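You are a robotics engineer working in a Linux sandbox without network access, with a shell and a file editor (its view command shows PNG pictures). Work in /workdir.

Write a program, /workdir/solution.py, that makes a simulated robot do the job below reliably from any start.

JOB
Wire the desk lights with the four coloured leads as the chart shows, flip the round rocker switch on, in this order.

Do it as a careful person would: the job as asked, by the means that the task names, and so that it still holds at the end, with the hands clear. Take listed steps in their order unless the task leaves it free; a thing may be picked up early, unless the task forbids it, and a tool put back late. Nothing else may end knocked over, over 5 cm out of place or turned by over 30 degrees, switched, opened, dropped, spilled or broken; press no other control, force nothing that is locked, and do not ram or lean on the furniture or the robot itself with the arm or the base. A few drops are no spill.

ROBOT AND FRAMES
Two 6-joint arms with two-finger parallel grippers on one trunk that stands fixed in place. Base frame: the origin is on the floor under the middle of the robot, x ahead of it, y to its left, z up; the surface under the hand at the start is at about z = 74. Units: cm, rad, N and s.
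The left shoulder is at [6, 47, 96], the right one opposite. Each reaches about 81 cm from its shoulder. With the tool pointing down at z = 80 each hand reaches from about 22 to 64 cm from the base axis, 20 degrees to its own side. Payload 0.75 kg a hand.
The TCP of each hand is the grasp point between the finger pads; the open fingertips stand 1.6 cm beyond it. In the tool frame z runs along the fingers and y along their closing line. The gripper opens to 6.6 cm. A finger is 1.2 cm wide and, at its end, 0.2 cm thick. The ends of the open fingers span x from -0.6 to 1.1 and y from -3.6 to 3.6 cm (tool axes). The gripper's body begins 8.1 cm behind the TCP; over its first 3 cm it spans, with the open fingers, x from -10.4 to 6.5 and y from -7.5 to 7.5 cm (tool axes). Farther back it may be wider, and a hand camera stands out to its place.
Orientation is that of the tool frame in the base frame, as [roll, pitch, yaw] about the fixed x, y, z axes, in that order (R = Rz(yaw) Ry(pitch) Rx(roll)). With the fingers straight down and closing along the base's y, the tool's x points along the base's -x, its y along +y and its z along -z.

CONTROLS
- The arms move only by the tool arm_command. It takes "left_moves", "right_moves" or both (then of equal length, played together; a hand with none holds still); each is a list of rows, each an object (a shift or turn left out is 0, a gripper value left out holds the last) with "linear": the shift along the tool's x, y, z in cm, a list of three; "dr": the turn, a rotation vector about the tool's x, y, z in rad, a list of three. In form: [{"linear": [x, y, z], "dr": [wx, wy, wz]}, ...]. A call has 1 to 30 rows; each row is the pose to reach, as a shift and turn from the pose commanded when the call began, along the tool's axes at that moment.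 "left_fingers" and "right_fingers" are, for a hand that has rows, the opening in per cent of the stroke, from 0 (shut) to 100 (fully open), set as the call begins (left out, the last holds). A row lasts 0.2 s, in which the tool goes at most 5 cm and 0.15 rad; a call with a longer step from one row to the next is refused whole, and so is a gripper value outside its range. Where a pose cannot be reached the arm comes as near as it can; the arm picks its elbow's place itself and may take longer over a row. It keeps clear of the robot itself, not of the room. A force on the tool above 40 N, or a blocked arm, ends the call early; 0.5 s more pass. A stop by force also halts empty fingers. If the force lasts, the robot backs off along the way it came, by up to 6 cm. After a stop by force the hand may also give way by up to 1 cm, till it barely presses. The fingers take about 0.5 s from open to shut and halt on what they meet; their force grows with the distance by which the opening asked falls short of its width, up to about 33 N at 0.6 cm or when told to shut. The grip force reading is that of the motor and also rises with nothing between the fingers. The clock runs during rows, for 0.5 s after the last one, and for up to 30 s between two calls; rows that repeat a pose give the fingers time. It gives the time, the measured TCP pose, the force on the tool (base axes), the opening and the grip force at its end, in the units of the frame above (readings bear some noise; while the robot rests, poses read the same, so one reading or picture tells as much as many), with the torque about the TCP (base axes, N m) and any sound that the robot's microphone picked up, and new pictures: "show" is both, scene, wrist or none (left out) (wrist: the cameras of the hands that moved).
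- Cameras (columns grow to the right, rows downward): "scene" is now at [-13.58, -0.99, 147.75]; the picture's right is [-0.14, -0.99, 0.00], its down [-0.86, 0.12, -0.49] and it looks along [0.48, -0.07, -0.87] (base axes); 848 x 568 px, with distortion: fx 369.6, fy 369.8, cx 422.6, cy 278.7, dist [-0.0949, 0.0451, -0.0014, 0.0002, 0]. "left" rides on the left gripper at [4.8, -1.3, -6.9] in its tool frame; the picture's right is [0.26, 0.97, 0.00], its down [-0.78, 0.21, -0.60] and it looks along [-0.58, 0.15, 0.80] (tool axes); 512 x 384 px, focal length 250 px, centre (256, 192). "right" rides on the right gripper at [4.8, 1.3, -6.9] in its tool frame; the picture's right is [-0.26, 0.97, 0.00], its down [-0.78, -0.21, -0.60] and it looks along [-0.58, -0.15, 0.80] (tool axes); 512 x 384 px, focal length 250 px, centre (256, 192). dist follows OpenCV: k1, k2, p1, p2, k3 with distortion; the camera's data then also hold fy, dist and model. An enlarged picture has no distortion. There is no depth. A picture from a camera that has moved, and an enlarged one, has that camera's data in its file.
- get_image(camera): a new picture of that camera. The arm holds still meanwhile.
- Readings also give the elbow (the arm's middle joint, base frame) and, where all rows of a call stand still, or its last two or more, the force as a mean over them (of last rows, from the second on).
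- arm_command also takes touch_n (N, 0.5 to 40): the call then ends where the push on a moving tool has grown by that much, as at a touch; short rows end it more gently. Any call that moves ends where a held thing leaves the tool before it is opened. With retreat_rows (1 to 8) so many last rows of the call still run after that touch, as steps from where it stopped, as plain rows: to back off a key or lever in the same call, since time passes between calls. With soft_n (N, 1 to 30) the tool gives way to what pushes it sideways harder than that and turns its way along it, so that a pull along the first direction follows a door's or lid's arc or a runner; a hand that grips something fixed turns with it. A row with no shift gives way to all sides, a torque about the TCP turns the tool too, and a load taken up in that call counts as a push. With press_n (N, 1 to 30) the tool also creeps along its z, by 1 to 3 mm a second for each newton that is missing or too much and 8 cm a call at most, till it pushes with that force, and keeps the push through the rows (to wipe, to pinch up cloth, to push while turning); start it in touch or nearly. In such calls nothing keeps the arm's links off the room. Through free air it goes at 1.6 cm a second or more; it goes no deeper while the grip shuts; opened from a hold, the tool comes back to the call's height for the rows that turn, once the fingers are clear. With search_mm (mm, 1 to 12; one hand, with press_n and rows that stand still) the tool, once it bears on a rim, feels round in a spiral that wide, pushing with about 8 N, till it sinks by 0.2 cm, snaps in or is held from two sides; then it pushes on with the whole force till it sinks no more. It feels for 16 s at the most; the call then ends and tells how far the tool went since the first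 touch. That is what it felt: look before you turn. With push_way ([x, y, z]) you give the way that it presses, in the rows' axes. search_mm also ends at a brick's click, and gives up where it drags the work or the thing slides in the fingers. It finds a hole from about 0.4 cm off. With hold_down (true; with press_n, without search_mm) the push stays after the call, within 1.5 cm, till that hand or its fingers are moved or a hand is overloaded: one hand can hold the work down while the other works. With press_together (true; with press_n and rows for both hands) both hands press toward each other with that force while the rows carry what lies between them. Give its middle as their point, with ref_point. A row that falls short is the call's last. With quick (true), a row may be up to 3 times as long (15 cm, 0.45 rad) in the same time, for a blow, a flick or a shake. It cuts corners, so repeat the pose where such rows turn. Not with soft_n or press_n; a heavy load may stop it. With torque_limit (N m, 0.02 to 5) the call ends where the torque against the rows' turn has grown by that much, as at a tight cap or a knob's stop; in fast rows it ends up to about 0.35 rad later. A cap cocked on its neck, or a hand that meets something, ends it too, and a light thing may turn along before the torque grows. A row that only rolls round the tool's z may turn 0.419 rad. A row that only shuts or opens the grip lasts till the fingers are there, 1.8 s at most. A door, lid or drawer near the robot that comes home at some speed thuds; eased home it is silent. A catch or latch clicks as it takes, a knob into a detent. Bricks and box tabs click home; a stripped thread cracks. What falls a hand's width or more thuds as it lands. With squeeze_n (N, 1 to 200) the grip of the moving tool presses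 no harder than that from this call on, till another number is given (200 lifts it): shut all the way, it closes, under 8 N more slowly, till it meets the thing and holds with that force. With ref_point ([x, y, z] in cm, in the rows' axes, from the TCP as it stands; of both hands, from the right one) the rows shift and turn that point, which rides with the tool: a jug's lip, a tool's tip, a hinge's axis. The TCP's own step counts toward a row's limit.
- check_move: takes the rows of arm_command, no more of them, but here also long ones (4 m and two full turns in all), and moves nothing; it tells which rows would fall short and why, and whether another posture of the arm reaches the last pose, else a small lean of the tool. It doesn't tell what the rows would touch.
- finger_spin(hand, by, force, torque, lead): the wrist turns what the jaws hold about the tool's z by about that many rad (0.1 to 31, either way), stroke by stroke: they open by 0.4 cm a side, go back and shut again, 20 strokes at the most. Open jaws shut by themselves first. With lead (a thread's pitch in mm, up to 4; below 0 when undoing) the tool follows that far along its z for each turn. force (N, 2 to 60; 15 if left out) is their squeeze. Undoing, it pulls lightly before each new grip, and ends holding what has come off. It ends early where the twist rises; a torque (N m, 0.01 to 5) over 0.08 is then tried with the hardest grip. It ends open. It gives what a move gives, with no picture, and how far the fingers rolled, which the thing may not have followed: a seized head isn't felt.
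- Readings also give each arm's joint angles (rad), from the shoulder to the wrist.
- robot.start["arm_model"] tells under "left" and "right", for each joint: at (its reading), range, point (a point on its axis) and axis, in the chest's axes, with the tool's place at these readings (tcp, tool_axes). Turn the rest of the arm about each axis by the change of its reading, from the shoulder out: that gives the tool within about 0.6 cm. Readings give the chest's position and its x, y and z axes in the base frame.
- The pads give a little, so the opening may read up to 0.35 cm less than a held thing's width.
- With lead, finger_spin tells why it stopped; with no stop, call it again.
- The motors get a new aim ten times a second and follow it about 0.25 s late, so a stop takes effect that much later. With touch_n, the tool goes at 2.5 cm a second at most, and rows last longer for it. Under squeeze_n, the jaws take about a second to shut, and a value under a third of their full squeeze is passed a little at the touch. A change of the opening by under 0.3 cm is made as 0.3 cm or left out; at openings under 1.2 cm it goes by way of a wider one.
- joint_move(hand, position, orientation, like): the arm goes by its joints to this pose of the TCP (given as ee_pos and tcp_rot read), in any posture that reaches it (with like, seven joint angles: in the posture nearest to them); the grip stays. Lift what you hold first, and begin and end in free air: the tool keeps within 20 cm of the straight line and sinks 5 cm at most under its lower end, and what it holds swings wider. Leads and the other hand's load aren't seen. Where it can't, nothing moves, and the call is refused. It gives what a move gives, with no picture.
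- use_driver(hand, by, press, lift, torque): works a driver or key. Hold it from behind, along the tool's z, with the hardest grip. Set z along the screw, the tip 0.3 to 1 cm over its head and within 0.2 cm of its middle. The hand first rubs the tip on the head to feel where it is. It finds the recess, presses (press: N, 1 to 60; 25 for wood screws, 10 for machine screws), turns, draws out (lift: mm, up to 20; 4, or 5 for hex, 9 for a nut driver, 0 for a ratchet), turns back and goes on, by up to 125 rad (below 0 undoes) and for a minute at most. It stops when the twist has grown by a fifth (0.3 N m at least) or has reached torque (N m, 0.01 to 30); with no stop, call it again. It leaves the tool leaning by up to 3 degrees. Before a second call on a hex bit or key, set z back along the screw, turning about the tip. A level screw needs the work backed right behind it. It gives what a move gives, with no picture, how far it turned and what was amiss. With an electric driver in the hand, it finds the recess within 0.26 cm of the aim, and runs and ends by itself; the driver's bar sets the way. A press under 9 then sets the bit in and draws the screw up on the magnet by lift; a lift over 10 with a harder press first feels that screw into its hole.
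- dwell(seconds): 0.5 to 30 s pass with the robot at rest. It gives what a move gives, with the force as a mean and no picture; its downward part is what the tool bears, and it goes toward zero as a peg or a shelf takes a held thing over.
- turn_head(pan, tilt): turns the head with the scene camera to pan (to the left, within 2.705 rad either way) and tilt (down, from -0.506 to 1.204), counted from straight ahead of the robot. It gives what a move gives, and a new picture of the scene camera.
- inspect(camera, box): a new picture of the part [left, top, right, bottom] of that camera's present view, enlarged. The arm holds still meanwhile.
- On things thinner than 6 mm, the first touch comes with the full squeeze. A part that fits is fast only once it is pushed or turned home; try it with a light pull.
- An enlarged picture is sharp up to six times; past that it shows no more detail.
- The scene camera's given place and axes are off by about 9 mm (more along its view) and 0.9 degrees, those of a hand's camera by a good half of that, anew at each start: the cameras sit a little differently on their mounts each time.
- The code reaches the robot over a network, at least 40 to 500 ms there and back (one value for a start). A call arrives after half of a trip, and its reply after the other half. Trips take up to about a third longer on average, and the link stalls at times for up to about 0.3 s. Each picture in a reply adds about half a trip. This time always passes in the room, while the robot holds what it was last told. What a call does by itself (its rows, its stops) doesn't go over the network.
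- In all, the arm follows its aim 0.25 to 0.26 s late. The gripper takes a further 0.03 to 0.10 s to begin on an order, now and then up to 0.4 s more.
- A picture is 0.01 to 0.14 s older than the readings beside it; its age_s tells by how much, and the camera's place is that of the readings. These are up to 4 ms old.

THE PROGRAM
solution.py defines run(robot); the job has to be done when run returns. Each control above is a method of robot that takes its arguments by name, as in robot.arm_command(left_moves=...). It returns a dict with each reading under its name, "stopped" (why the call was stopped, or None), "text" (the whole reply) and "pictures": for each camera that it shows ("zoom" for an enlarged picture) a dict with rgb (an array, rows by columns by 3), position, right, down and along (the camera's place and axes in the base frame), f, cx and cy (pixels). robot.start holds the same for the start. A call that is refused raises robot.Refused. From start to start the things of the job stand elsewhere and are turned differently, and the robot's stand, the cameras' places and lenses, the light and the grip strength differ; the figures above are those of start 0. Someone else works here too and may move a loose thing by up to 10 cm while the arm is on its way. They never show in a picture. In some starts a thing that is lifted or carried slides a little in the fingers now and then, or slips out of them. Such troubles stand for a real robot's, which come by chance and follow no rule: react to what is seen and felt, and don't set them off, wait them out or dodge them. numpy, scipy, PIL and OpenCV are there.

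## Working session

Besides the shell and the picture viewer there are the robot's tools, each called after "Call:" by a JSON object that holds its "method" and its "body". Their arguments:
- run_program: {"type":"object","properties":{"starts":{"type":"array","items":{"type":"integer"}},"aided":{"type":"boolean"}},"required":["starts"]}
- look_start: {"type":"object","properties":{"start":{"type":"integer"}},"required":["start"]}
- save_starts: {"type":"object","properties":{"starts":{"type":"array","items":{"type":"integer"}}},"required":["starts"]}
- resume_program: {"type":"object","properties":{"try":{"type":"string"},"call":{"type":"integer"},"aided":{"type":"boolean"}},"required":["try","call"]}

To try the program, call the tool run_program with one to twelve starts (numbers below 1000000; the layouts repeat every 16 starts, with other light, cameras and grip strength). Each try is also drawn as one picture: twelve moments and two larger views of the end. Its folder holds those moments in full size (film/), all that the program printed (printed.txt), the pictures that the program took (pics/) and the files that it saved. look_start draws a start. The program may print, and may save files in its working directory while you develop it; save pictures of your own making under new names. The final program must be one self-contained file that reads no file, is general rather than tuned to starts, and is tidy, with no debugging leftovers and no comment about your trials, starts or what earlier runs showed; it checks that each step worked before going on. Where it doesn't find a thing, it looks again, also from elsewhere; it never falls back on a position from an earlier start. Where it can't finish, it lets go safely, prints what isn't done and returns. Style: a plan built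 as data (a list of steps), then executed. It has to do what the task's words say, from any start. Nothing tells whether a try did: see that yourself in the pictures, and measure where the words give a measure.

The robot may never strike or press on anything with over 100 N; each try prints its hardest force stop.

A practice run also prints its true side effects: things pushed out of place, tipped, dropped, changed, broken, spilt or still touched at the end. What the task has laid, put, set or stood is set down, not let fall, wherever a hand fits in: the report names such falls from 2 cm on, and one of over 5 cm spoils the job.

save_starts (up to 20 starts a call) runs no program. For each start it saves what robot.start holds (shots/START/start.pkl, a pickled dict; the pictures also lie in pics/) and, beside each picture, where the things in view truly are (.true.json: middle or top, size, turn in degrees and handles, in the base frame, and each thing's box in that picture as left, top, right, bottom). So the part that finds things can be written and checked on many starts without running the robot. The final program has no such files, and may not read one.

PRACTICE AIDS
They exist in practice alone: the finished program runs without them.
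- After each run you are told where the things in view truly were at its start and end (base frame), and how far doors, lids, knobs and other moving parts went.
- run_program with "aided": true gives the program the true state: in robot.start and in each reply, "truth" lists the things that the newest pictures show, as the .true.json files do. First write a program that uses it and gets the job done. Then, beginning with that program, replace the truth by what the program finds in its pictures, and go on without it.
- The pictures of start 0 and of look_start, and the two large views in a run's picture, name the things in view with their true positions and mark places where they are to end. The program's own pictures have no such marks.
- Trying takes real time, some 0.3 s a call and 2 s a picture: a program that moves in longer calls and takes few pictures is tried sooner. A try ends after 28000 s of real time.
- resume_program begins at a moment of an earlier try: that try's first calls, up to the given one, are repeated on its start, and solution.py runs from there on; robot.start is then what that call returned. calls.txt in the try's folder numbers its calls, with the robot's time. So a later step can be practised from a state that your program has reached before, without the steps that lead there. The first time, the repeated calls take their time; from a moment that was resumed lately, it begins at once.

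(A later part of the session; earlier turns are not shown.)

Call:
{"method": "run_program", "body": {"starts": [0,9,2,5,11,14], "aided": true}}

```text
start 0: the program ran to its end; ended at 102 s after 91 calls; force stops 0; side effects: none; picture: runs/006_start0/film.png
truly, at the start (base frame, cm): blue lead middle [29.4, -4.5, 74.3]; blue plug middle [41.8, -1.4, 74.7], turned -92.0 degrees; blue plug middle [41.8, -7.9, 74.7], turned -91.0 degrees; red lead middle [30.3, 8.9, 74.3]; red plug middle [41.3, 15.6, 74.7], turned -73.0 degrees; red plug middle [43.1, 9.4, 74.7], turned -73.0 degrees; green lead middle [27.5, -23.7, 74.3]; green plug middle [40.2, -24.6, 74.7], turned -108.0 degrees; green plug middle [38.2, -30.7, 74.7], turned -108.0 degrees; yellow lead middle [29.9, 36.5, 74.3]; yellow plug middle [41.9, 32.4, 74.7], turned -123.0 degrees; yellow plug middle [38.4, 27.0, 74.7], turned -123.0 degrees; round rocker switch middle [51.8, 1.5, 79.0], turned to -10.0 degrees (shut -10.0, open 10.0); wiring chart middle [65.2, -1.4, 87.3], turned -91.0 degrees
truly, at the end (base frame, cm): blue lead middle [29.4, -4.5, 74.3]; blue plug middle [41.8, -1.4, 74.7], turned -92.0 degrees; blue plug middle [41.8, -7.9, 74.7], turned -91.0 degrees; red lead middle [30.3, 8.9, 74.3]; red plug middle [41.3, 15.6, 74.7], turned -73.0 degrees; red plug middle [43.1, 9.4, 74.7], turned -73.0 degrees; green lead middle [27.5, -23.7, 74.3]; green plug middle [40.2, -24.6, 74.7], turned -108.0 degrees; green plug middle [38.2, -30.7, 74.7], turned -108.0 degrees; yellow lead middle [29.9, 36.5, 74.3]; yellow plug middle [41.9, 32.4, 74.7], turned -123.0 degrees; yellow plug middle [38.4, 27.0, 74.7], turned -123.0 degrees; round rocker switch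 middle [51.8, 1.5, 79.0], turned to -10.0 degrees (shut -10.0, open 10.0); hinge tub middle [59.5, 60.0, 77.4], turned -90.0 degrees; try square middle [67.6, 43.6, 74.7], turned -85.0 degrees
truly, parts that move: round rocker switch turns from -10 (shut) to 10 (open) degrees: -10 at the start, -10 to -10 on the way, -10 at the end
0.09  0.  ] miss [-0.02 -0.05  0.45]
left [39.79 24.32 80.   -0.17  0.44  0.  ] miss [-0.15  0.16  0.3 ] [-0.01  0.13  0.  ] [-0.03  0.08  0.02] [ 0.06 -0.04 -0.  ] [ 0.14 -0.15 -0.01] [ 0.08 -0.14  0.01] sag [  1.88 -14.87  -4.31   2.99  -4.29   0.65]
left [32.79 19.77 86.    0.26  0.52  0.  ] miss [-0.11 -0.08 -0.  ]
left [40.79 15.22 85.   -0.44  0.17  0.  ] miss [ 0.03 -0.22  0.05]
left [37.79 10.66 80.    0.17  0.44  0.  ] miss [ 0.01 -0.28  0.29] [ 0.04 -0.04  0.15] [-0.02  0.   -0.03] [-0.01  0.08 -0.05] [ 0.01  0.13 -0.01] [ 0.11 -0.04  0.11] sag [  1.07 -19.03  -6.31   2.17  -0.43  -1.97]
left [34.79  6.11 92.    0.35  0.26  0.  ] miss [ 0.13 -0.07  0.37]
left [36.79  1.55 83.   -0.35  0.49  0.  ] miss [-0.07 -0.25 -0.01]
left [31.79 -3.   86.    0.09  0.21  0.  ] miss [-0.08 -0.23  0.08] [-0.05 -0.04  0.  ] [ 0.01 -0.   -0.02] [0.01 0.01 0.03] [0.02 0.02 0.03] [ 0.08  0.1  -0.04] sag [ -1.49 -15.75 -15.14   3.13   3.76   4.3 ]
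right [ 38.79 -30.05  82.     0.26   0.38   0.  ] miss [0.39 0.28 0.76] [0.02 0.06 0.14] [ 0.09 -0.    0.01] [ 0.09 -0.01 -0.01] [-0.03  0.03 -0.07] [-0.02 -0.   -0.09] sag [  0.65 -10.89  -7.31  -2.77   0.61  -0.44]
right [ 34.79 -26.38  90.     0.52   0.52   0.  ] miss [ 0.05  0.14 -0.04]
right [ 40.79 -22.71  88.    -0.     0.09   0.  ] miss [0.11 0.11 0.17]
right [ 39.79 -19.04  80.     0.17   0.44   0.  ] miss [0.06 0.04 0.18] [ 0.08 -0.02  0.24] [ 0.05 -0.08  0.08] [-0.08 -0.02 -0.13] [-0.05 -0.18 -0.16] [0.06 0.03 0.09] sag [ -3.2  -16.33  -5.02   4.32   2.96  -6.55]
right [ 32.79 -15.36  86.    -0.26   0.52   0.  ] miss [ 0.13  0.12 -0.09]
right [ 40.79 -11.69  85.     0.44   0.17   0.  ] miss [0.16 0.28 0.14]
right [37.79 -8.02 80.   -0.17  0.44  0.  ] miss [0.   0.16 0.15] [ 0.04 -0.05  0.03] [ 0.05 -0.11  0.03] [-0.09  0.01  0.04] [-0.03  0.15  0.02] [-0.08 -0.03  0.01] sag [ -1.04 -21.45  -1.31  -1.27  -2.54  -3.51]
right [34.79 -4.35 92.   -0.35  0.26  0.  ] miss [0.   0.18 0.16]
right [36.79 -0.67 83.    0.35  0.49  0.  ] miss [ 0.03  0.08 -0.01]
right [31.79  3.   86.   -0.09  0.21  0.  ] miss [0.04 0.11 0.1 ] [0.06 0.08 0.1 ] [-0.05 -0.17  0.09] [-0.01 -0.03  0.05] [ 0.   -0.01  0.03] [ 0.   -0.01 -0.  ] sag [ -1.66 -26.08  -1.41  -1.15  -0.19  -2.08]
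{'right': 349, 'left': 406, 'scene': 280} 9.447362497
left [-0.97  0.33 -0.23  3.24  0.53  0.31] [-0.16 -0.54  0.97] [-0.13  0.16  0.05]
right [ 0.3   0.11 -0.52 -0.82  1.11  2.21] [-0.43  0.14 -0.13] [ 0.11 -0.42  0.04]
[ 0.05 -0.06 -2.02] [-0.33  0.54 -0.99]

start 9: the program ran to its end; ended at 97 s after 91 calls; force stops 0; side effects: none; picture: runs/006_start9/film.png
truly, at the start (base frame, cm): blue lead middle [33.5, -8.5, 74.3]; blue plug middle [46.3, -7.8, 74.7], turned -101.0 degrees; blue plug middle [45.0, -14.1, 74.7], turned -101.0 degrees; red lead middle [36.3, 7.3, 74.3]; red plug middle [49.0, 9.0, 74.7], turned -97.0 degrees; red plug middle [48.2, 2.6, 74.7], turned -97.0 degrees; green lead middle [36.1, -24.9, 74.3]; green plug middle [48.8, -23.3, 74.7], turned -98.0 degrees; green plug middle [47.9, -29.7, 74.7], turned -98.0 degrees; yellow lead middle [30.3, 32.1, 74.3]; yellow plug middle [43.0, 34.0, 74.7], turned -96.0 degrees; yellow plug middle [42.3, 27.6, 74.7], turned -96.0 degrees; round rocker switch middle [56.8, 1.5, 79.0], turned to -10.0 degrees (shut -10.0, open 10.0); wiring chart middle [70.1, 6.5, 87.3], turned -90.0 degrees; try square middle [72.6, 43.6, 74.7], turned -85.0 degrees
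truly, at the end (base frame, cm): blue lead middle [33.5, -8.5, 74.3]; blue plug middle [46.3, -7.8, 74.7], turned -101.0 degrees; blue plug middle [45.0, -14.1, 74.7], turned -101.0 degrees; red lead middle [36.3, 7.3, 74.3]; red plug middle [49.0, 9.0, 74.7], turned -97.0 degrees; red plug middle [48.2, 2.6, 74.7], turned -97.0 degrees; green lead middle [36.1, -24.9, 74.3]; green plug middle [48.8, -23.3, 74.7], turned -98.0 degrees; green plug middle [47.9, -29.7, 74.7], turned -98.0 degrees; yellow lead middle [30.3, 32.1, 74.3]; yellow plug middle [43.0, 34.0, 74.7], turned -96.0 degrees; yellow plug middle [42.3, 27.6, 74.7], turned -96.0 degrees; round rocker switch middle [56.8, 1.5, 79.0], turned to -10.0 degrees (shut -10.0, open 10.0); hinge tub middle [64.5, 60.0, 77.4], turned -90.0 degrees
truly, parts that move: round rocker switch turns from -10 (shut) to 10 (open) degrees: -10 at the start, -10 to -10 on the way, -10 at the end
0.09  0.  ] miss [ 0.23 -0.01  0.23]
left [46.54 23.56 80.   -0.17  0.44  0.  ] miss [ 0.15 -0.07  0.09] [-0.07  0.1   0.08] [ 0.01 -0.06  0.18] [0.09 0.04 0.05] [0.15 0.01 0.03] [-0.12  0.02 -0.15] sag [  1.96 -19.61  -7.97   1.73   1.11  -0.66]
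left [39.54 19.13 86.    0.26  0.52  0.  ] miss [-0.03 -0.07 -0.13]
left [47.54 14.7  85.   -0.44  0.17  0.  ] miss [-0.09 -0.14 -0.13]
left [44.54 10.28 80.    0.17  0.44  0.  ] miss [ 0.03 -0.12 -0.14] [-0.09 -0.11 -0.02] [0.03 0.14 0.04] [-0.02  0.09  0.09] [ 0.08 -0.08  0.27] [ 0.06 -0.12  0.22] sag [  0.32 -22.78  -7.18   5.65   1.07  -4.99]
left [41.54  5.85 92.    0.35  0.26  0.  ] miss [ 0.03 -0.15 -0.1 ]
left [43.54  1.43 83.   -0.35  0.49  0.  ] miss [-0.08 -0.1  -0.19]
left [38.54 -3.   86.    0.09  0.21  0.  ] miss [-0.07 -0.12 -0.11] [-0.03 -0.04  0.01] [ 0.06  0.1  -0.08] [-0.03 -0.01  0.38] [-0.01 -0.11  0.2 ] [-0.03  0.06 -0.14] sag [  0.51 -29.16  -4.7   -1.29  -2.3   -1.76]
right [ 45.54 -33.7   82.     0.26   0.38   0.  ] miss [0.44 0.14 0.72] [ 0.14 -0.12  0.27] [-0.02  0.01  0.06] [-0.02 -0.08  0.03] [-0.08  0.08 -0.05] [-0.03  0.15 -0.  ] sag [ -0.7  -16.56  -0.89  -8.04  -1.1    5.79]
right [ 41.54 -29.62  90.     0.52   0.52   0.  ] miss [ 0.09  0.23 -0.09]
right [ 47.54 -25.54  88.    -0.     0.09   0.  ] miss [0.12 0.21 0.15]
right [ 46.54 -21.47  80.     0.17   0.44   0.  ] miss [0.19 0.18 0.09] [0.07 0.07 0.04] [ 0.04 -0.14  0.06] [-0.02  0.01  0.1 ] [0.02 0.1  0.06] [ 0.06 -0.1   0.  ] sag [ -1.92 -18.77  -6.25   0.29  -3.09  -4.79]
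right [ 39.54 -17.39  86.    -0.26   0.52   0.  ] miss [ 0.04 -0.04 -0.23]
right [ 47.54 -13.31  85.     0.44   0.17   0.  ] miss [-0.04  0.14  0.07]
right [44.54 -9.23 80.   -0.17  0.44  0.  ] miss [-0.07  0.04  0.02] [-0.12  0.03 -0.02] [0.09 0.09 0.16] [0.16 0.08 0.2 ] [ 0.03 -0.04  0.01] [-0.07 -0.05 -0.07] sag [ -0.72 -22.07  -9.01  -0.64  -1.48  -1.75]
right [41.54 -5.16 92.   -0.35  0.26  0.  ] miss [ 0.15 -0.06 -0.19]
right [43.54 -1.08 83.    0.35  0.49  0.  ] miss [-0.11 -0.06 -0.3 ]
right [38.54  3.   86.   -0.09  0.21  0.  ] miss [-0.03 -0.06 -0.16] [-0.   -0.05 -0.14] [ 0.18 -0.09 -0.05] [-0.09  0.04 -0.03] [0.1  0.03 0.3 ] [0.06 0.04 0.48] sag [ -2.55 -25.57  -0.18  -1.87  -8.29  -0.66]
{'scene': 304, 'left': 526, 'right': 323} 8.885228859
left [-1.32  0.23 -0.06  3.14  1.78  4.61] [ 0.51 -0.22 -0.41] [ 0.44 -0.23  0.12]
right [ 0.29  0.29  0.01 -1.18  2.38  0.15] [-1.14 -0.05  0.48] [-0.14 -0.14 -0.02]
[-0.85  0.49 -0.16] [-1.07 -0.02 -0.39]

start 2: the program ran to its end; ended at 93 s after 91 calls; force stops 0; side effects: none; picture: runs/006_start2/film.png
truly, at the start (base frame, cm): blue lead middle [31.7, -11.9, 74.3]; blue plug middle [44.3, -9.7, 74.7], turned -95.0 degrees; blue plug middle [43.8, -16.1, 74.7], turned -95.0 degrees; red lead middle [29.3, 8.0, 74.3]; red plug middle [42.1, 7.9, 74.7], turned -105.0 degrees; red plug middle [40.4, 1.7, 74.7], turned -105.0 degrees; green lead middle [28.6, -36.9, 74.3]; green plug middle [39.8, -30.7, 74.7], turned -76.0 degrees; green plug middle [41.3, -36.9, 74.7], turned -76.0 degrees; yellow lead middle [32.2, 34.3, 74.3]; yellow plug middle [44.4, 30.8, 74.7], turned -120.0 degrees; yellow plug middle [41.2, 25.3, 74.7], turned -120.0 degrees; round rocker switch middle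 [56.8, -3.5, 79.0], turned to -10.0 degrees (shut -10.0, open 10.0); wiring chart middle [70.1, 1.5, 87.3], turned -90.0 degrees
truly, at the end (base frame, cm): blue lead middle [31.7, -11.9, 74.3]; blue plug middle [44.3, -9.7, 74.7], turned -95.0 degrees; blue plug middle [43.8, -16.1, 74.7], turned -95.0 degrees; red lead middle [29.3, 8.0, 74.3]; red plug middle [42.1, 7.9, 74.7], turned -105.0 degrees; red plug middle [40.4, 1.7, 74.7], turned -105.0 degrees; green lead middle [28.6, -36.9, 74.3]; green plug middle [39.8, -30.7, 74.7], turned -76.0 degrees; green plug middle [41.3, -36.9, 74.7], turned -76.0 degrees; yellow lead middle [32.2, 34.3, 74.3]; yellow plug middle [44.4, 30.8, 74.7], turned -120.0 degrees; yellow plug middle [41.2, 25.3, 74.7], turned -120.0 degrees; round rocker switch middle [56.8, -3.5, 79.0], turned to -10.0 degrees (shut -10.0, open 10.0); hinge tub middle [64.5, 55.0, 77.4], turned -90.0 degrees
truly, parts that move: round rocker switch turns from -10 (shut) to 10 (open) degrees: -10 at the start, -10 to -10 on the way, -10 at the end
   0.    0.09  0.  ] miss [-0.04 -0.09  0.27]
left [47.51 21.23 80.   -0.17  0.44  0.  ] miss [-0.08 -0.01  0.15] [-0.05  0.    0.13] [ 0.09 -0.11  0.1 ] [0.07 0.01 0.05] [ 0.1   0.22 -0.05] [-0.1   0.14 -0.12] sag [  2.15 -20.15  -5.34  10.    -3.16 -11.12]
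left [40.51 17.19 86.    0.26  0.52  0.  ] miss [-0.1  -0.11 -0.01]
left [48.51 13.15 85.   -0.44  0.17  0.  ] miss [-0.12 -0.28  0.1 ]
left [45.51  9.12 80.    0.17  0.44  0.  ] miss [-0.18 -0.17 -0.08] [-0.1  -0.06  0.03] [0.03 0.03 0.06] [0.06 0.05 0.01] [0.03 0.11 0.02] [ 0.02 -0.    0.08] sag [  0.42 -20.82  -5.89   6.87   0.25  -1.11]
left [42.51  5.08 92.    0.35  0.26  0.  ] miss [-0.03 -0.12  0.11]
left [44.51  1.04 83.   -0.35  0.49  0.  ] miss [-0.13 -0.12 -0.04]
left [39.51 -3.   86.    0.09  0.21  0.  ] miss [-0.07 -0.19  0.08] [ 0.   -0.08  0.08] [ 0.05  0.16 -0.04] [-0.02  0.03  0.13] [-0.1  -0.07  0.15] [ 0.13 -0.08  0.32] sag [  0.15 -31.36   4.99   1.    -8.26   0.57]
right [ 46.51 -35.97  82.     0.26   0.38   0.  ] miss [0.59 0.29 0.84] [ 0.07 -0.01  0.24] [-0.04 -0.12 -0.02] [-0.08 -0.07 -0.05] [ 0.04 -0.1   0.04] [ 0.06 -0.04  0.01] sag [ -0.9  -14.14  -6.47  -8.92   3.92  10.75]
right [ 42.51 -31.64  90.     0.52   0.52   0.  ] miss [0.11 0.12 0.02]
right [ 48.51 -27.31  88.    -0.     0.09   0.  ] miss [0.1  0.2  0.18]
right [ 47.51 -22.98  80.     0.17   0.44   0.  ] miss [-0.02  0.14  0.12] [0.04 0.1  0.23] [0.04 0.   0.02] [-0.06  0.02 -0.09] [-0.05 -0.02 -0.11] [-0.08 -0.06 -0.16] sag [  0.4  -18.03  -2.29  -5.98  -6.46   3.77]
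right [ 40.51 -18.65  86.    -0.26   0.52   0.  ] miss [ 0.   -0.02  0.09]
right [ 48.51 -14.32  85.     0.44   0.17   0.  ] miss [0.1  0.08 0.18]
right [45.51 -9.99 80.   -0.17  0.44  0.  ] miss [-0.01  0.13  0.15] [0.07 0.04 0.1 ] [ 0.02 -0.13 -0.07] [-0.08 -0.14 -0.1 ] [0.1  0.12 0.17] [0.11 0.04 0.23] sag [ -1.33 -19.64  -6.9    0.13  -1.81  -3.1 ]
right [42.51 -5.66 92.   -0.35  0.26  0.  ] miss [-0.1  0.1  0.1]
right [44.51 -1.33 83.    0.35  0.49  0.  ] miss [0.01 0.01 0.03]
right [39.51  3.   86.   -0.09  0.21  0.  ] miss [-0.1   0.08  0.12] [-0.03 -0.   -0.01] [-0.03 -0.01 -0.03] [ 0.07 -0.05  0.01] [0.05 0.14 0.38] [0.   0.09 0.33] sag [  0.66 -23.96  -8.91  -1.98  -1.16  -2.49]
{'scene': 211, 'left': 671, 'right': 232} 9.506562798000001
left [-1.04 -0.11 -0.19  1.61 -1.04  1.75] [ 0.31 -0.35  0.42] [-0.26  0.11  0.06]
right [-1.79 -0.26 -0.31  3.04  2.97 -0.27] [-0.21 -0.12 -0.12] [ 0.46  0.39 -0.  ]
[-0.88  0.67 -1.97] [-0.95  1.27  0.07]

start 5: the program ran to its end; ended at 97 s after 91 calls; force stops 0; side effects: none; picture: runs/006_start5/film.png
truly, at the start (base frame, cm): blue lead middle [32.6, -24.8, 74.3]; blue plug middle [40.8, -14.9, 74.7], turned -54.0 degrees; blue plug middle [44.5, -20.1, 74.7], turned -54.0 degrees; red lead middle [33.8, 8.5, 74.3]; red plug middle [46.7, 13.2, 74.7], turned -102.0 degrees; red plug middle [45.4, 6.9, 74.7], turned -102.0 degrees; green lead middle [26.1, -33.5, 74.2]; green plug middle [38.9, -33.6, 74.7], turned -106.0 degrees; green plug middle [37.3, -39.8, 74.7], turned -105.0 degrees; yellow lead middle [29.3, 22.5, 74.3]; yellow plug middle [42.0, 21.0, 74.7], turned -111.0 degrees; yellow plug middle [39.7, 15.0, 74.7], turned -111.0 degrees; round rocker switch middle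 [56.8, -8.5, 79.0], turned to -10.0 degrees (shut -10.0, open 10.0); wiring chart middle [70.5, -1.8, 87.3], turned -88.0 degrees
truly, at the end (base frame, cm): blue lead middle [32.6, -24.8, 74.3]; blue plug middle [40.8, -14.9, 74.7], turned -54.0 degrees; blue plug middle [44.5, -20.1, 74.7], turned -54.0 degrees; red lead middle [33.8, 8.5, 74.3]; red plug middle [46.7, 13.2, 74.7], turned -102.0 degrees; red plug middle [45.4, 6.9, 74.7], turned -102.0 degrees; green lead middle [26.1, -33.5, 74.2]; green plug middle [38.9, -33.6, 74.7], turned -106.0 degrees; green plug middle [37.3, -39.8, 74.7], turned -105.0 degrees; yellow lead middle [29.3, 22.5, 74.3]; yellow plug middle [42.0, 21.0, 74.7], turned -111.0 degrees; yellow plug middle [39.7, 15.0, 74.7], turned -111.0 degrees; round rocker switch middle [56.8, -8.5, 79.0], turned to -10.0 degrees (shut -10.0, open 10.0); baluster middle [17.5, 73.7, 79.2], turned -90.0 degrees; hinge tub middle [64.5, 50.0, 77.4], turned -90.0 degrees; baluster middle [17.5, 77.7, 79.2], turned -90.0 degrees
truly, parts that move: round rocker switch turns from -10 (shut) to 10 (open) degrees: -10 at the start, -10 to -10 on the way, -10 at the end
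9  0.  ] miss [ 0.02 -0.01  0.17]
left [43.27 17.39 80.   -0.17  0.44  0.  ] miss [0.09 0.1  0.1 ] [0.18 0.1  0.23] [ 0.07 -0.09  0.2 ] [-0.08 -0.07  0.01] [-0.11 -0.07 -0.05] [-0.11 -0.02 -0.07] sag [ -2.18 -20.66  -6.1    4.41  -1.87  -2.22]
left [36.27 13.99 86.    0.26  0.52  0.  ] miss [-0.04  0.   -0.03]
left [44.27 10.59 85.   -0.44  0.17  0.  ] miss [ 0.07  0.01 -0.02]
left [41.27  7.19 80.    0.17  0.44  0.  ] miss [ 0.01  0.05 -0.15] [-0.01  0.07 -0.02] [ 0.04 -0.06  0.06] [ 0.09 -0.06  0.1 ] [0.09 0.   0.08] [0.06 0.09 0.03] sag [  1.4  -20.27  -9.63  -0.21  -1.68   5.38]
left [38.27  3.8  92.    0.35  0.26  0.  ] miss [-0.14 -0.08  0.04]
left [40.27  0.4  83.   -0.35  0.49  0.  ] miss [-0.06 -0.02 -0.19]
left [35.27 -3.   86.    0.09  0.21  0.  ] miss [-0.1  -0.02 -0.02] [-0.15 -0.01 -0.05] [-0.08  0.04 -0.06] [ 0.1  -0.01 -0.02] [-0.    0.11  0.01] [ 0.12 -0.03  0.05] sag [ -0.23 -19.5   -8.37  -1.82   3.95   2.85]
right [ 42.27 -39.87  82.     0.26   0.36   0.  ] miss [0.59 0.08 0.72] [-0.01 -0.01  0.1 ] [-0.06 -0.02 -0.01] [-0.    0.02 -0.07] [-0.03  0.03 -0.09] [-0.12  0.01  0.05] sag [  2.67  -9.69  -3.16 -12.95  -3.95  18.46]
right [ 38.27 -35.11  90.     0.52   0.52   0.  ] miss [0.04 0.04 0.02]
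right [ 44.27 -30.34  88.    -0.     0.09   0.  ] miss [0.13 0.13 0.38]
right [ 43.27 -25.58  80.     0.17   0.44   0.  ] miss [0.05 0.01 0.3 ] [0.18 0.04 0.24] [ 0.01 -0.06 -0.07] [-0.01 -0.06  0.  ] [-0.02  0.09  0.02] [0.06 0.04 0.09] sag [  1.77 -17.06  -5.63  -6.96   1.05  12.33]
right [ 36.27 -20.82  86.    -0.26   0.52   0.  ] miss [-0.05  0.   -0.22]
right [ 44.27 -16.05  85.     0.44   0.17   0.  ] miss [0.17 0.04 0.07]
right [ 41.27 -11.29  80.    -0.17   0.44   0.  ] miss [0.07 0.03 0.01] [ 0.02  0.01 -0.01] [ 0.07 -0.09  0.02] [ 0.06 -0.05  0.05] [-0.06 -0.03  0.01] [-0.16  0.03 -0.04] sag [ -0.47 -17.92  -5.93  -8.03   2.42   5.36]
right [38.27 -6.53 92.   -0.35  0.26  0.  ] miss [-0.18  0.22  0.02]
right [40.27 -1.76 83.    0.35  0.49  0.  ] miss [0.06 0.1  0.06]
right [35.27  3.   86.   -0.09  0.21  0.  ] miss [-0.07  0.24  0.13] [-0.08  0.08  0.04] [-0.03  0.04  0.2 ] [0.09 0.08 0.22] [-0.03  0.04  0.15] [-0.12 -0.25 -0.24] sag [  1.86 -25.29  -9.35  -2.97  -2.26   3.19]
{'left': 712, 'right': 379, 'scene': 291} 7.827815406999999
left [-0.43  0.47  0.32  0.8  -2.01  4.17] [-0.05  0.69  1.23] [ 0.04 -1.11  0.06]
right [-1.71  0.14  0.36  4.92 -0.34 -3.57] [-0.09 -0.11 -0.81] [-0.1  -0.29 -0.09]
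[-0.18 -0.24 -1.19] [0.12 0.74 0.12]

start 11: the program ran to its end; ended at 102 s after 91 calls; force stops 0; side effects: none; picture: runs/006_start11/film.png
truly, at the start (base frame, cm): blue lead middle [28.4, -1.2, 74.4]; blue plug middle [41.3, -2.2, 74.7], turned -109.0 degrees; blue plug middle [39.1, -8.2, 74.7], turned -110.0 degrees; red lead middle [29.2, 12.4, 74.3]; red plug middle [41.9, 14.2, 74.7], turned -96.0 degrees; red plug middle [41.2, 7.8, 74.7], turned -96.0 degrees; green lead middle [32.4, -25.4, 74.3]; green plug middle [44.3, -20.9, 74.7], turned -84.0 degrees; green plug middle [45.0, -27.3, 74.7], turned -84.0 degrees; yellow lead middle [31.7, 42.8, 74.3]; yellow plug middle [43.7, 38.3, 74.7], turned -125.0 degrees; yellow plug middle [40.1, 33.1, 74.7], turned -125.0 degrees; round rocker switch middle [56.8, 1.5, 79.0], turned to -10.0 degrees (shut -10.0, open 10.0); wiring chart middle [70.2, 6.2, 87.3], turned -90.0 degrees
truly, at the end (base frame, cm): blue lead middle [28.4, -1.2, 74.4]; blue plug middle [41.3, -2.2, 74.7], turned -109.0 degrees; blue plug middle [39.1, -8.2, 74.7], turned -110.0 degrees; red lead middle [29.2, 12.4, 74.3]; red plug middle [41.9, 14.2, 74.7], turned -96.0 degrees; red plug middle [41.2, 7.8, 74.7], turned -96.0 degrees; green lead middle [32.4, -25.4, 74.3]; green plug middle [44.3, -20.9, 74.7], turned -84.0 degrees; green plug middle [45.0, -27.3, 74.7], turned -84.0 degrees; yellow lead middle [31.7, 42.8, 74.3]; yellow plug middle [43.7, 38.3, 74.7], turned -125.0 degrees; yellow plug middle [40.1, 33.1, 74.7], turned -125.0 degrees; round rocker switch middle [56.8, 1.5, 79.0], turned to -10.0 degrees (shut -10.0, open 10.0); hinge tub middle [64.5, 60.0, 77.4],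 turned -90.0 degrees
truly, parts that move: round rocker switch turns from -10 (shut) to 10 (open) degrees: -10 at the start, -10 to -10 on the way, -10 at the end
0.23 0.11 0.33]
left [46.19 23.94 80.   -0.17  0.44  0.  ] miss [ 0.16 -0.11  0.28] [ 0.07 -0.09  0.18] [0.14 0.1  0.07] [ 0.02 -0.02 -0.03] [-0.15 -0.04 -0.16] [-0.12 -0.11  0.03] sag [ -1.61 -15.89  -6.43   5.71  -0.08  -8.15]
left [39.19 19.45 86.    0.26  0.52  0.  ] miss [ 0.12  0.02 -0.01]
left [47.19 14.96 85.   -0.44  0.17  0.  ] miss [ 0.13 -0.02  0.11]
left [44.19 10.47 80.    0.17  0.44  0.  ] miss [-0.03 -0.    0.11] [ 0.08 -0.04  0.28] [ 0.1  -0.03  0.28] [ 0.02  0.01 -0.07] [-0.    0.14 -0.27] [-0.    0.04 -0.01] sag [  0.7  -21.08  -5.04   5.56  -0.55  -3.07]
left [41.19  5.98 92.    0.35  0.26  0.  ] miss [ 0.02 -0.19  0.19]
left [43.19  1.49 83.   -0.35  0.49  0.  ] miss [ 0.02 -0.07 -0.16]
left [38.19 -3.   86.    0.09  0.21  0.  ] miss [-0.09 -0.17  0.06] [-0.01  0.03  0.06] [ 0.12 -0.08  0.56] [-0.01  0.14 -0.6 ] [ 0.11 -0.04  0.5 ] [-0.03 -0.08  0.1 ] sag [  1.73 -25.17 -10.7    3.43   2.74  -2.8 ]
right [ 45.19 -32.7   82.     0.26   0.38   0.  ] miss [0.56 0.25 0.9 ] [ 0.11 -0.06  0.17] [ 0.04 -0.02  0.05] [ 0.01 -0.03  0.02] [-0.02  0.15 -0.01] [-0.01  0.05 -0.04] sag [ -0.59 -14.43  -6.9    3.91  -1.46  -4.45]
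right [ 41.19 -28.74  90.     0.52   0.52   0.  ] miss [ 0.03  0.04 -0.1 ]
right [ 47.19 -24.77  88.    -0.     0.09   0.  ] miss [ 0.11 -0.04  0.19]
right [ 46.19 -20.8   80.     0.17   0.44   0.  ] miss [ 0.08  0.02 -0.01] [-0.01  0.07  0.11] [ 0.15 -0.1   0.18] [ 0.01 -0.07  0.  ] [0.02 0.01 0.02] [-0.05 -0.   -0.09] sag [ -3.57 -17.46 -10.4    8.41   2.37 -15.54]
right [ 39.19 -16.84  86.    -0.26   0.52   0.  ] miss [-0.11 -0.03 -0.15]
right [ 47.19 -12.87  85.     0.44   0.17   0.  ] miss [0.07 0.07 0.06]
right [44.19 -8.9  80.   -0.17  0.44  0.  ] miss [-0.    0.1   0.07] [-0.05  0.01  0.01] [-0.04  0.02  0.03] [-0.03  0.03  0.05] [-0.02  0.03  0.09] [-0.01  0.04  0.11] sag [  1.55 -22.75  -4.2   -2.09  -2.14   4.38]
right [41.19 -4.93 92.   -0.35  0.26  0.  ] miss [ 0.08 -0.01 -0.08]
right [43.19 -0.97 83.    0.35  0.49  0.  ] miss [ 0.07 -0.09 -0.2 ]
right [38.19  3.   86.   -0.09  0.21  0.  ] miss [0.01 0.06 0.09] [0.04 0.02 0.05] [ 0.07 -0.01 -0.01] [ 0.08  0.   -0.05] [ 0.11 -0.14 -0.06] [0.11 0.07 0.39] sag [ -1.37 -16.68 -16.29  -3.4    5.26   0.88]
{'scene': 297, 'left': 845, 'right': 266} 8.675277037999999
left [-0.43 -0.02  0.16  1.57  1.89 -2.59] [-0.27  0.58 -0.03] [-0.04  0.05 -0.1 ]
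right [-0.65  0.13 -0.14  2.7   2.08  2.02] [-0.07  0.44 -0.34] [-0.48  0.19  0.02]
[-0.04  0.71 -0.32] [-0.81 -0.18 -0.35]

start 14: the program ran to its end; ended at 105 s after 91 calls; force stops 0; side effects: none; picture: runs/006_start14/film.png
truly, at the start (base frame, cm): blue lead middle [33.8, -16.0, 74.3]; blue plug middle [43.5, -11.1, 74.7], turned -72.0 degrees; blue plug middle [46.6, -11.4, 74.7], turned -67.0 degrees; red lead middle [34.4, 1.8, 74.3]; red plug middle [46.0, 7.2, 74.7], turned -79.0 degrees; red plug middle [47.2, 1.1, 74.7], turned -83.0 degrees; green lead middle [32.4, -37.7, 74.3]; green plug middle [42.3, -29.6, 74.7], turned -65.0 degrees; green plug middle [45.0, -35.5, 74.7], turned -65.0 degrees; yellow lead middle [29.5, 27.7, 74.3]; yellow plug middle [42.0, 25.3, 74.7], turned -115.0 degrees; yellow plug middle [39.3, 19.6, 74.7], turned -115.0 degrees; round rocker switch middle [56.8, -8.4, 79.0], turned to -10.0 degrees (shut -10.0, open 10.0); wiring chart middle [70.1, -3.5, 87.3], turned -90.0 degrees
truly, at the end (base frame, cm): blue lead middle [33.8, -16.0, 74.3]; blue plug middle [43.5, -11.1, 74.7], turned -72.0 degrees; blue plug middle [46.6, -11.4, 74.7], turned -67.0 degrees; red lead middle [34.4, 1.8, 74.3]; red plug middle [46.0, 7.2, 74.7], turned -79.0 degrees; red plug middle [47.2, 1.1, 74.7], turned -83.0 degrees; green lead middle [32.4, -37.7, 74.3]; green plug middle [42.3, -29.6, 74.7], turned -65.0 degrees; green plug middle [45.0, -35.5, 74.7], turned -65.0 degrees; yellow lead middle [29.5, 27.7, 74.3]; yellow plug middle [42.0, 25.3, 74.7], turned -115.0 degrees; yellow plug middle [39.3, 19.6, 74.7], turned -115.0 degrees; round rocker switch middle [56.8, -8.4, 79.0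], turned to -10.0 degrees (shut -10.0, open 10.0); baluster middle [17.5, 73.7, 79.2], turned -90.0 degrees; hinge tub middle [64.5, 50.0, 77.4], turned -90.0 degrees; baluster middle [17.5, 77.7, 79.2], turned -90.0 degrees
truly, parts that move: round rocker switch turns from -10 (shut) to 10 (open) degrees: -10 at the start, -10 to -10 on the way, -10 at the end
s [ 0.28 -0.22  0.43]
left [43.1  19.96 80.   -0.17  0.44  0.  ] miss [ 0.21 -0.23  0.25] [ 0.18 -0.1   0.21] [ 0.03 -0.01  0.11] [-0.06 -0.01 -0.03] [-0.08 -0.02 -0.14] [-0.14  0.14 -0.03] sag [ -1.28 -14.82  -7.56   4.66  -1.96  -5.97]
left [36.1  16.13 86.    0.26  0.52  0.  ] miss [0.11 0.12 0.18]
left [44.1  12.3  85.   -0.44  0.17  0.  ] miss [ 0.14 -0.06  0.28]
left [41.1   8.48 80.    0.17  0.44  0.  ] miss [0.05 0.02 0.18] [ 0.09 -0.02  0.21] [-0.02  0.02 -0.03] [-0.05  0.02 -0.06] [-0.02 -0.02 -0.01] [-0.02 -0.03 -0.02] sag [  1.18 -20.58  -5.34  -0.65  -4.55  -1.83]
left [38.1   4.65 92.    0.35  0.26  0.  ] miss [-0.05  0.13  0.04]
left [40.1   0.83 83.   -0.35  0.49  0.  ] miss [ 0.05  0.11 -0.16]
left [35.1  -3.   86.    0.09  0.21  0.  ] miss [ 0.01 -0.02  0.13] [0.   0.01 0.  ] [-0.01 -0.08  0.39] [-0.05 -0.06  0.04] [-0.07  0.04 -0.03] [-0.06 -0.05  0.13] sag [ -1.24 -27.3   -4.62   1.37  -3.3   -2.42]
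right [ 42.1  -43.06  82.     0.26   0.36   0.  ] miss [0.51 0.06 0.73] [-0.03  0.16  0.19] [-0.05 -0.02 -0.02] [ 0.09 -0.04 -0.02] [ 0.13 -0.05  0.01] [ 0.01 -0.06 -0.02] sag [  1.12 -12.18  -8.11  -0.08   2.53  -0.18]
right [ 38.1  -37.94  90.     0.52   0.52   0.  ] miss [-0.09 -0.03 -0.03]
right [ 44.1  -32.82  88.    -0.     0.09   0.  ] miss [ 0.17 -0.    0.15]
right [ 43.1  -27.71  80.     0.17   0.44   0.  ] miss [-0.08  0.09  0.06] [ 0.01 -0.01  0.08] [ 0.03 -0.12  0.05] [ 0.04 -0.11 -0.12] [0.02 0.11 0.  ] [ 0.06 -0.15  0.1 ] sag [ -1.42 -14.17  -6.26   6.26  -2.84  -9.07]
right [ 36.1  -22.59  86.    -0.26   0.52   0.  ] miss [ 0.13 -0.03  0.05]
right [ 44.1  -17.47  85.     0.44   0.17   0.  ] miss [-0.01 -0.    0.21]
right [ 41.1  -12.35  80.    -0.17   0.44   0.  ] miss [0.05 0.05 0.2 ] [ 0.04 -0.08  0.15] [ 0.03 -0.09  0.12] [0.17 0.04 0.06] [-0.09  0.17 -0.06] [-0.03 -0.06 -0.09] sag [ -2.85 -20.45  -6.62   3.94  -3.83  -2.47]
right [38.1  -7.24 92.   -0.35  0.26  0.  ] miss [-0.02 -0.05  0.05]
right [40.1  -2.12 83.    0.35  0.49  0.  ] miss [-0.05  0.03 -0.09]
right [35.1   3.   86.   -0.09  0.21  0.  ] miss [-0.09 -0.05 -0.02] [-0.08  0.    0.01] [-0.08  0.04 -0.01] [-0.08  0.04 -0.01] [ 0.    0.01 -0.  ] [0.1  0.04 0.46] sag [  1.83 -26.82   6.71   0.29 -12.61   4.63]
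{'left': 491, 'scene': 198, 'right': 284} 7.788729007
left [-1.15  0.15  0.06  2.75 -0.79  3.37] [-0.32 -0.24  0.07] [-0.22 -0.18  0.11]
right [-0.91  0.22  0.03  1.89  0.67  1.08] [-0.22 -0.51  0.5 ] [0.08 0.51 0.06]
[ 0.07 -0.2   0.49] [ 0.24 -0.54 -0.57]
```

```bash
cd /workdir; ls; cat build.sh; wc -l src/*.py tmp/*.py; cat src/a_head.py src/b_view.py
```

```text
build.sh
pics
runs
shots
solution.py
src
start0
tmp
#!/bin/bash
# build.sh [extra files appended]
cd /workdir; cat src/[a-z]_*.py "$@" > solution.py; python3 -m py_compile solution.py && rm -rf __pycache__; wc -l solution.py
   83 src/a_head.py
   73 src/b_view.py
  196 src/c_arm.py
  143 src/d_calib.py
   51 src/e_socket.py
   87 tmp/ba.py
   70 tmp/base.py
   18 tmp/col.py
   21 tmp/dev.py
   10 tmp/fing.py
   33 tmp/fit1.py
   66 tmp/geo.py
   21 tmp/hy.py
   23 tmp/kin.py
   14 tmp/m.py
   17 tmp/mont.py
   15 tmp/nz.py
   15 tmp/st.py
   34 tmp/x1.py
  990 total
"""Wire the desk lights as the chart shows, then flip the rocker switch on.

Lengths are in cm and angles in rad.  A pose is the vector
(x, y, z, yaw, pitch, roll): with all angles zero the fingers point down and
close along the base's y; pitch swings the fingertips ahead, roll swings them
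to the left.
"""
import itertools
import math
from dataclasses import dataclass

import cv2
import numpy as np
from scipy import sparse
from scipy.optimize import least_squares
from scipy.sparse.csgraph import connected_components
from scipy.sparse.linalg import spsolve
from scipy.spatial.transform import Rotation

rad = math.radians
UP = np.array([0.0, 0.0, 1.0])
DOWN = np.diag([-1.0, 1.0, -1.0])

# The robot.
SHOULDER = np.array([6.0, 47.0, 96.0])
UPPER_ARM = np.array([5.955, 0.0, 30.0])
FOREARM, HAND = 30.0, 19.97
STROKE = 6.6
FINGER_CORNER = np.array([1.0, 3.3, 1.6])      # outermost tip corner of an open finger
FRICTION_LAG = np.array([2, 12, 6, 3, 3, 3]) / 1000

# The parts.
DESK_GUESS = 74.0
PLUG_LENGTH, PLUG_WIDTH, BARREL, RELIEF = 2.85, 1.4, 0.9, 1.1
SOCKET_HEIGHT, SOCKET_RADIUS = 2.3, 0.33
SOCKET_COUNT = 8
HUES = {"red": (3, 14, 0.38), "yellow": (47, 9, 0.45),      # hue, tolerance, least saturation
        "green": (133, 30, 0.26), "blue": (222, 25, 0.33)}


class Trouble(Exception):
    """A step did not work out."""


def unit(v):
    return v / np.linalg.norm(v, axis=-1, keepdims=True)


def wrap(angle):
    return (angle + math.pi) % (2 * math.pi) - math.pi


def rot_x(a):
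    c, s = math.cos(a), math.sin(a)
    return np.array([[1, 0, 0], [0, c, -s], [0, s, c]])


def rot_y(a):
    c, s = math.cos(a), math.sin(a)
    return np.array([[c, 0, s], [0, 1, 0], [-s, 0, c]])


def rot_z(a):
    c, s = math.cos(a), math.sin(a)
    return np.array([[c, -s, 0], [s, c, 0], [0, 0, 1]])


def turn(vector):
    return Rotation.from_rotvec(vector).as_matrix()


def turn_vector(matrix):
    return Rotation.from_matrix(matrix).as_rotvec()


def axes_of(pose):
    return rot_z(pose[3]) @ rot_x(pose[5]) @ rot_y(-pose[4]) @ DOWN


def shifted(pose, shift):
    return pose + np.r_[shift, 0, 0, 0]


# --------------------------------------------------------------------------- pictures

class View:
    """A picture without distortion and the place of its camera."""

    def __init__(self, picture, camera, joints=None):
        self.rgb, self.camera, self.joints = picture["rgb"], camera, joints
        self.f = picture["f"]
        self.centre = np.array([picture["cx"], picture["cy"]]) - 0.5
        self.place = np.array(picture["position"], float)
        self.axes = Rotation.from_matrix(
            np.array([picture["right"], picture["down"], picture["along"]]).T).as_matrix()
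        self.told = (self.place, self.axes)
        self.grey = cv2.cvtColor(self.rgb, cv2.COLOR_RGB2GRAY)

    def project(self, points):
        local = (np.asarray(points) - self.place) @ self.axes
        return local[..., :2] / np.maximum(local[..., 2:], 0.1) * self.f + self.centre

    def ray(self, pixels):
        flat = (np.asarray(pixels, float) - self.centre) / self.f
        return unit(np.concatenate([flat, np.ones_like(flat[..., :1])], -1) @ self.axes.T)

    def on_plane(self, pixels, point, normal=UP):
        rays = self.ray(pixels)
        return self.place + rays * ((point - self.place) @ normal / (rays @ normal))[..., None]

    def scale(self, point):
        """Pixels to the centimetre at a point."""
        return self.f / ((point - self.place) @ self.axes[:, 2])

    def shows(self, points, margin=0):
        pixels = self.project(points)
        return np.all((pixels >= margin) & (pixels < np.array(self.grey.shape[::-1]) - 1 - margin), -1)

    def flatten(self, image, grid, outside=0):
        """Samples an image of this view at a grid of points."""
        pixels = self.project(grid).astype(np.float32)
        return cv2.remap(image, pixels[..., 0], pixels[..., 1], cv2.INTER_LINEAR, borderValue=outside)


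def plane_grid(middle, across, along, half_sizes, step):
    a, b = (np.arange(-round(h / step), round(h / step) + 1) * step for h in half_sizes)
    return middle + a[None, :, None] * across + b[:, None, None] * along


def disc(radius):
    size = 2 * max(1, round(radius)) + 1
    return cv2.getStructuringElement(cv2.MORPH_ELLIPSE, (size, size))


def meet(places, rays):
    """The point nearest to several lines of sight."""
    across = np.eye(3) - rays[:, :, None] * rays[:, None, :]
    return np.linalg.solve(across.sum(0) + 1e-9 * np.eye(3), np.einsum("nij,nj->i", across, places))


def colour_cast(views):
    """The tint that a camera gives to grey things."""
    pixels = np.concatenate([v.rgb[::4, ::4].reshape(-1, 3) for v in views]).astype(np.float32)
    level = pixels.mean(1)
    grey = (np.ptp(pixels, axis=1) < 0.35 * level) & (level > 60) & (level < 190)
    return np.median(pixels[grey] / level[grey, None], 0).astype(np.float32)


def colour_masks(view, cast):
    image = cv2.GaussianBlur(view.rgb.astype(np.float32), (0, 0), 0.8) / cast
    hue, saturation, value = cv2.split(cv2.cvtColor(image, cv2.COLOR_RGB2HSV))
    return {name: (np.abs((hue - middle + 180) % 360 - 180) < spread) & (saturation > least)
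            & (saturation * value > 16)
            for name, (middle, spread, least) in HUES.items()}
```

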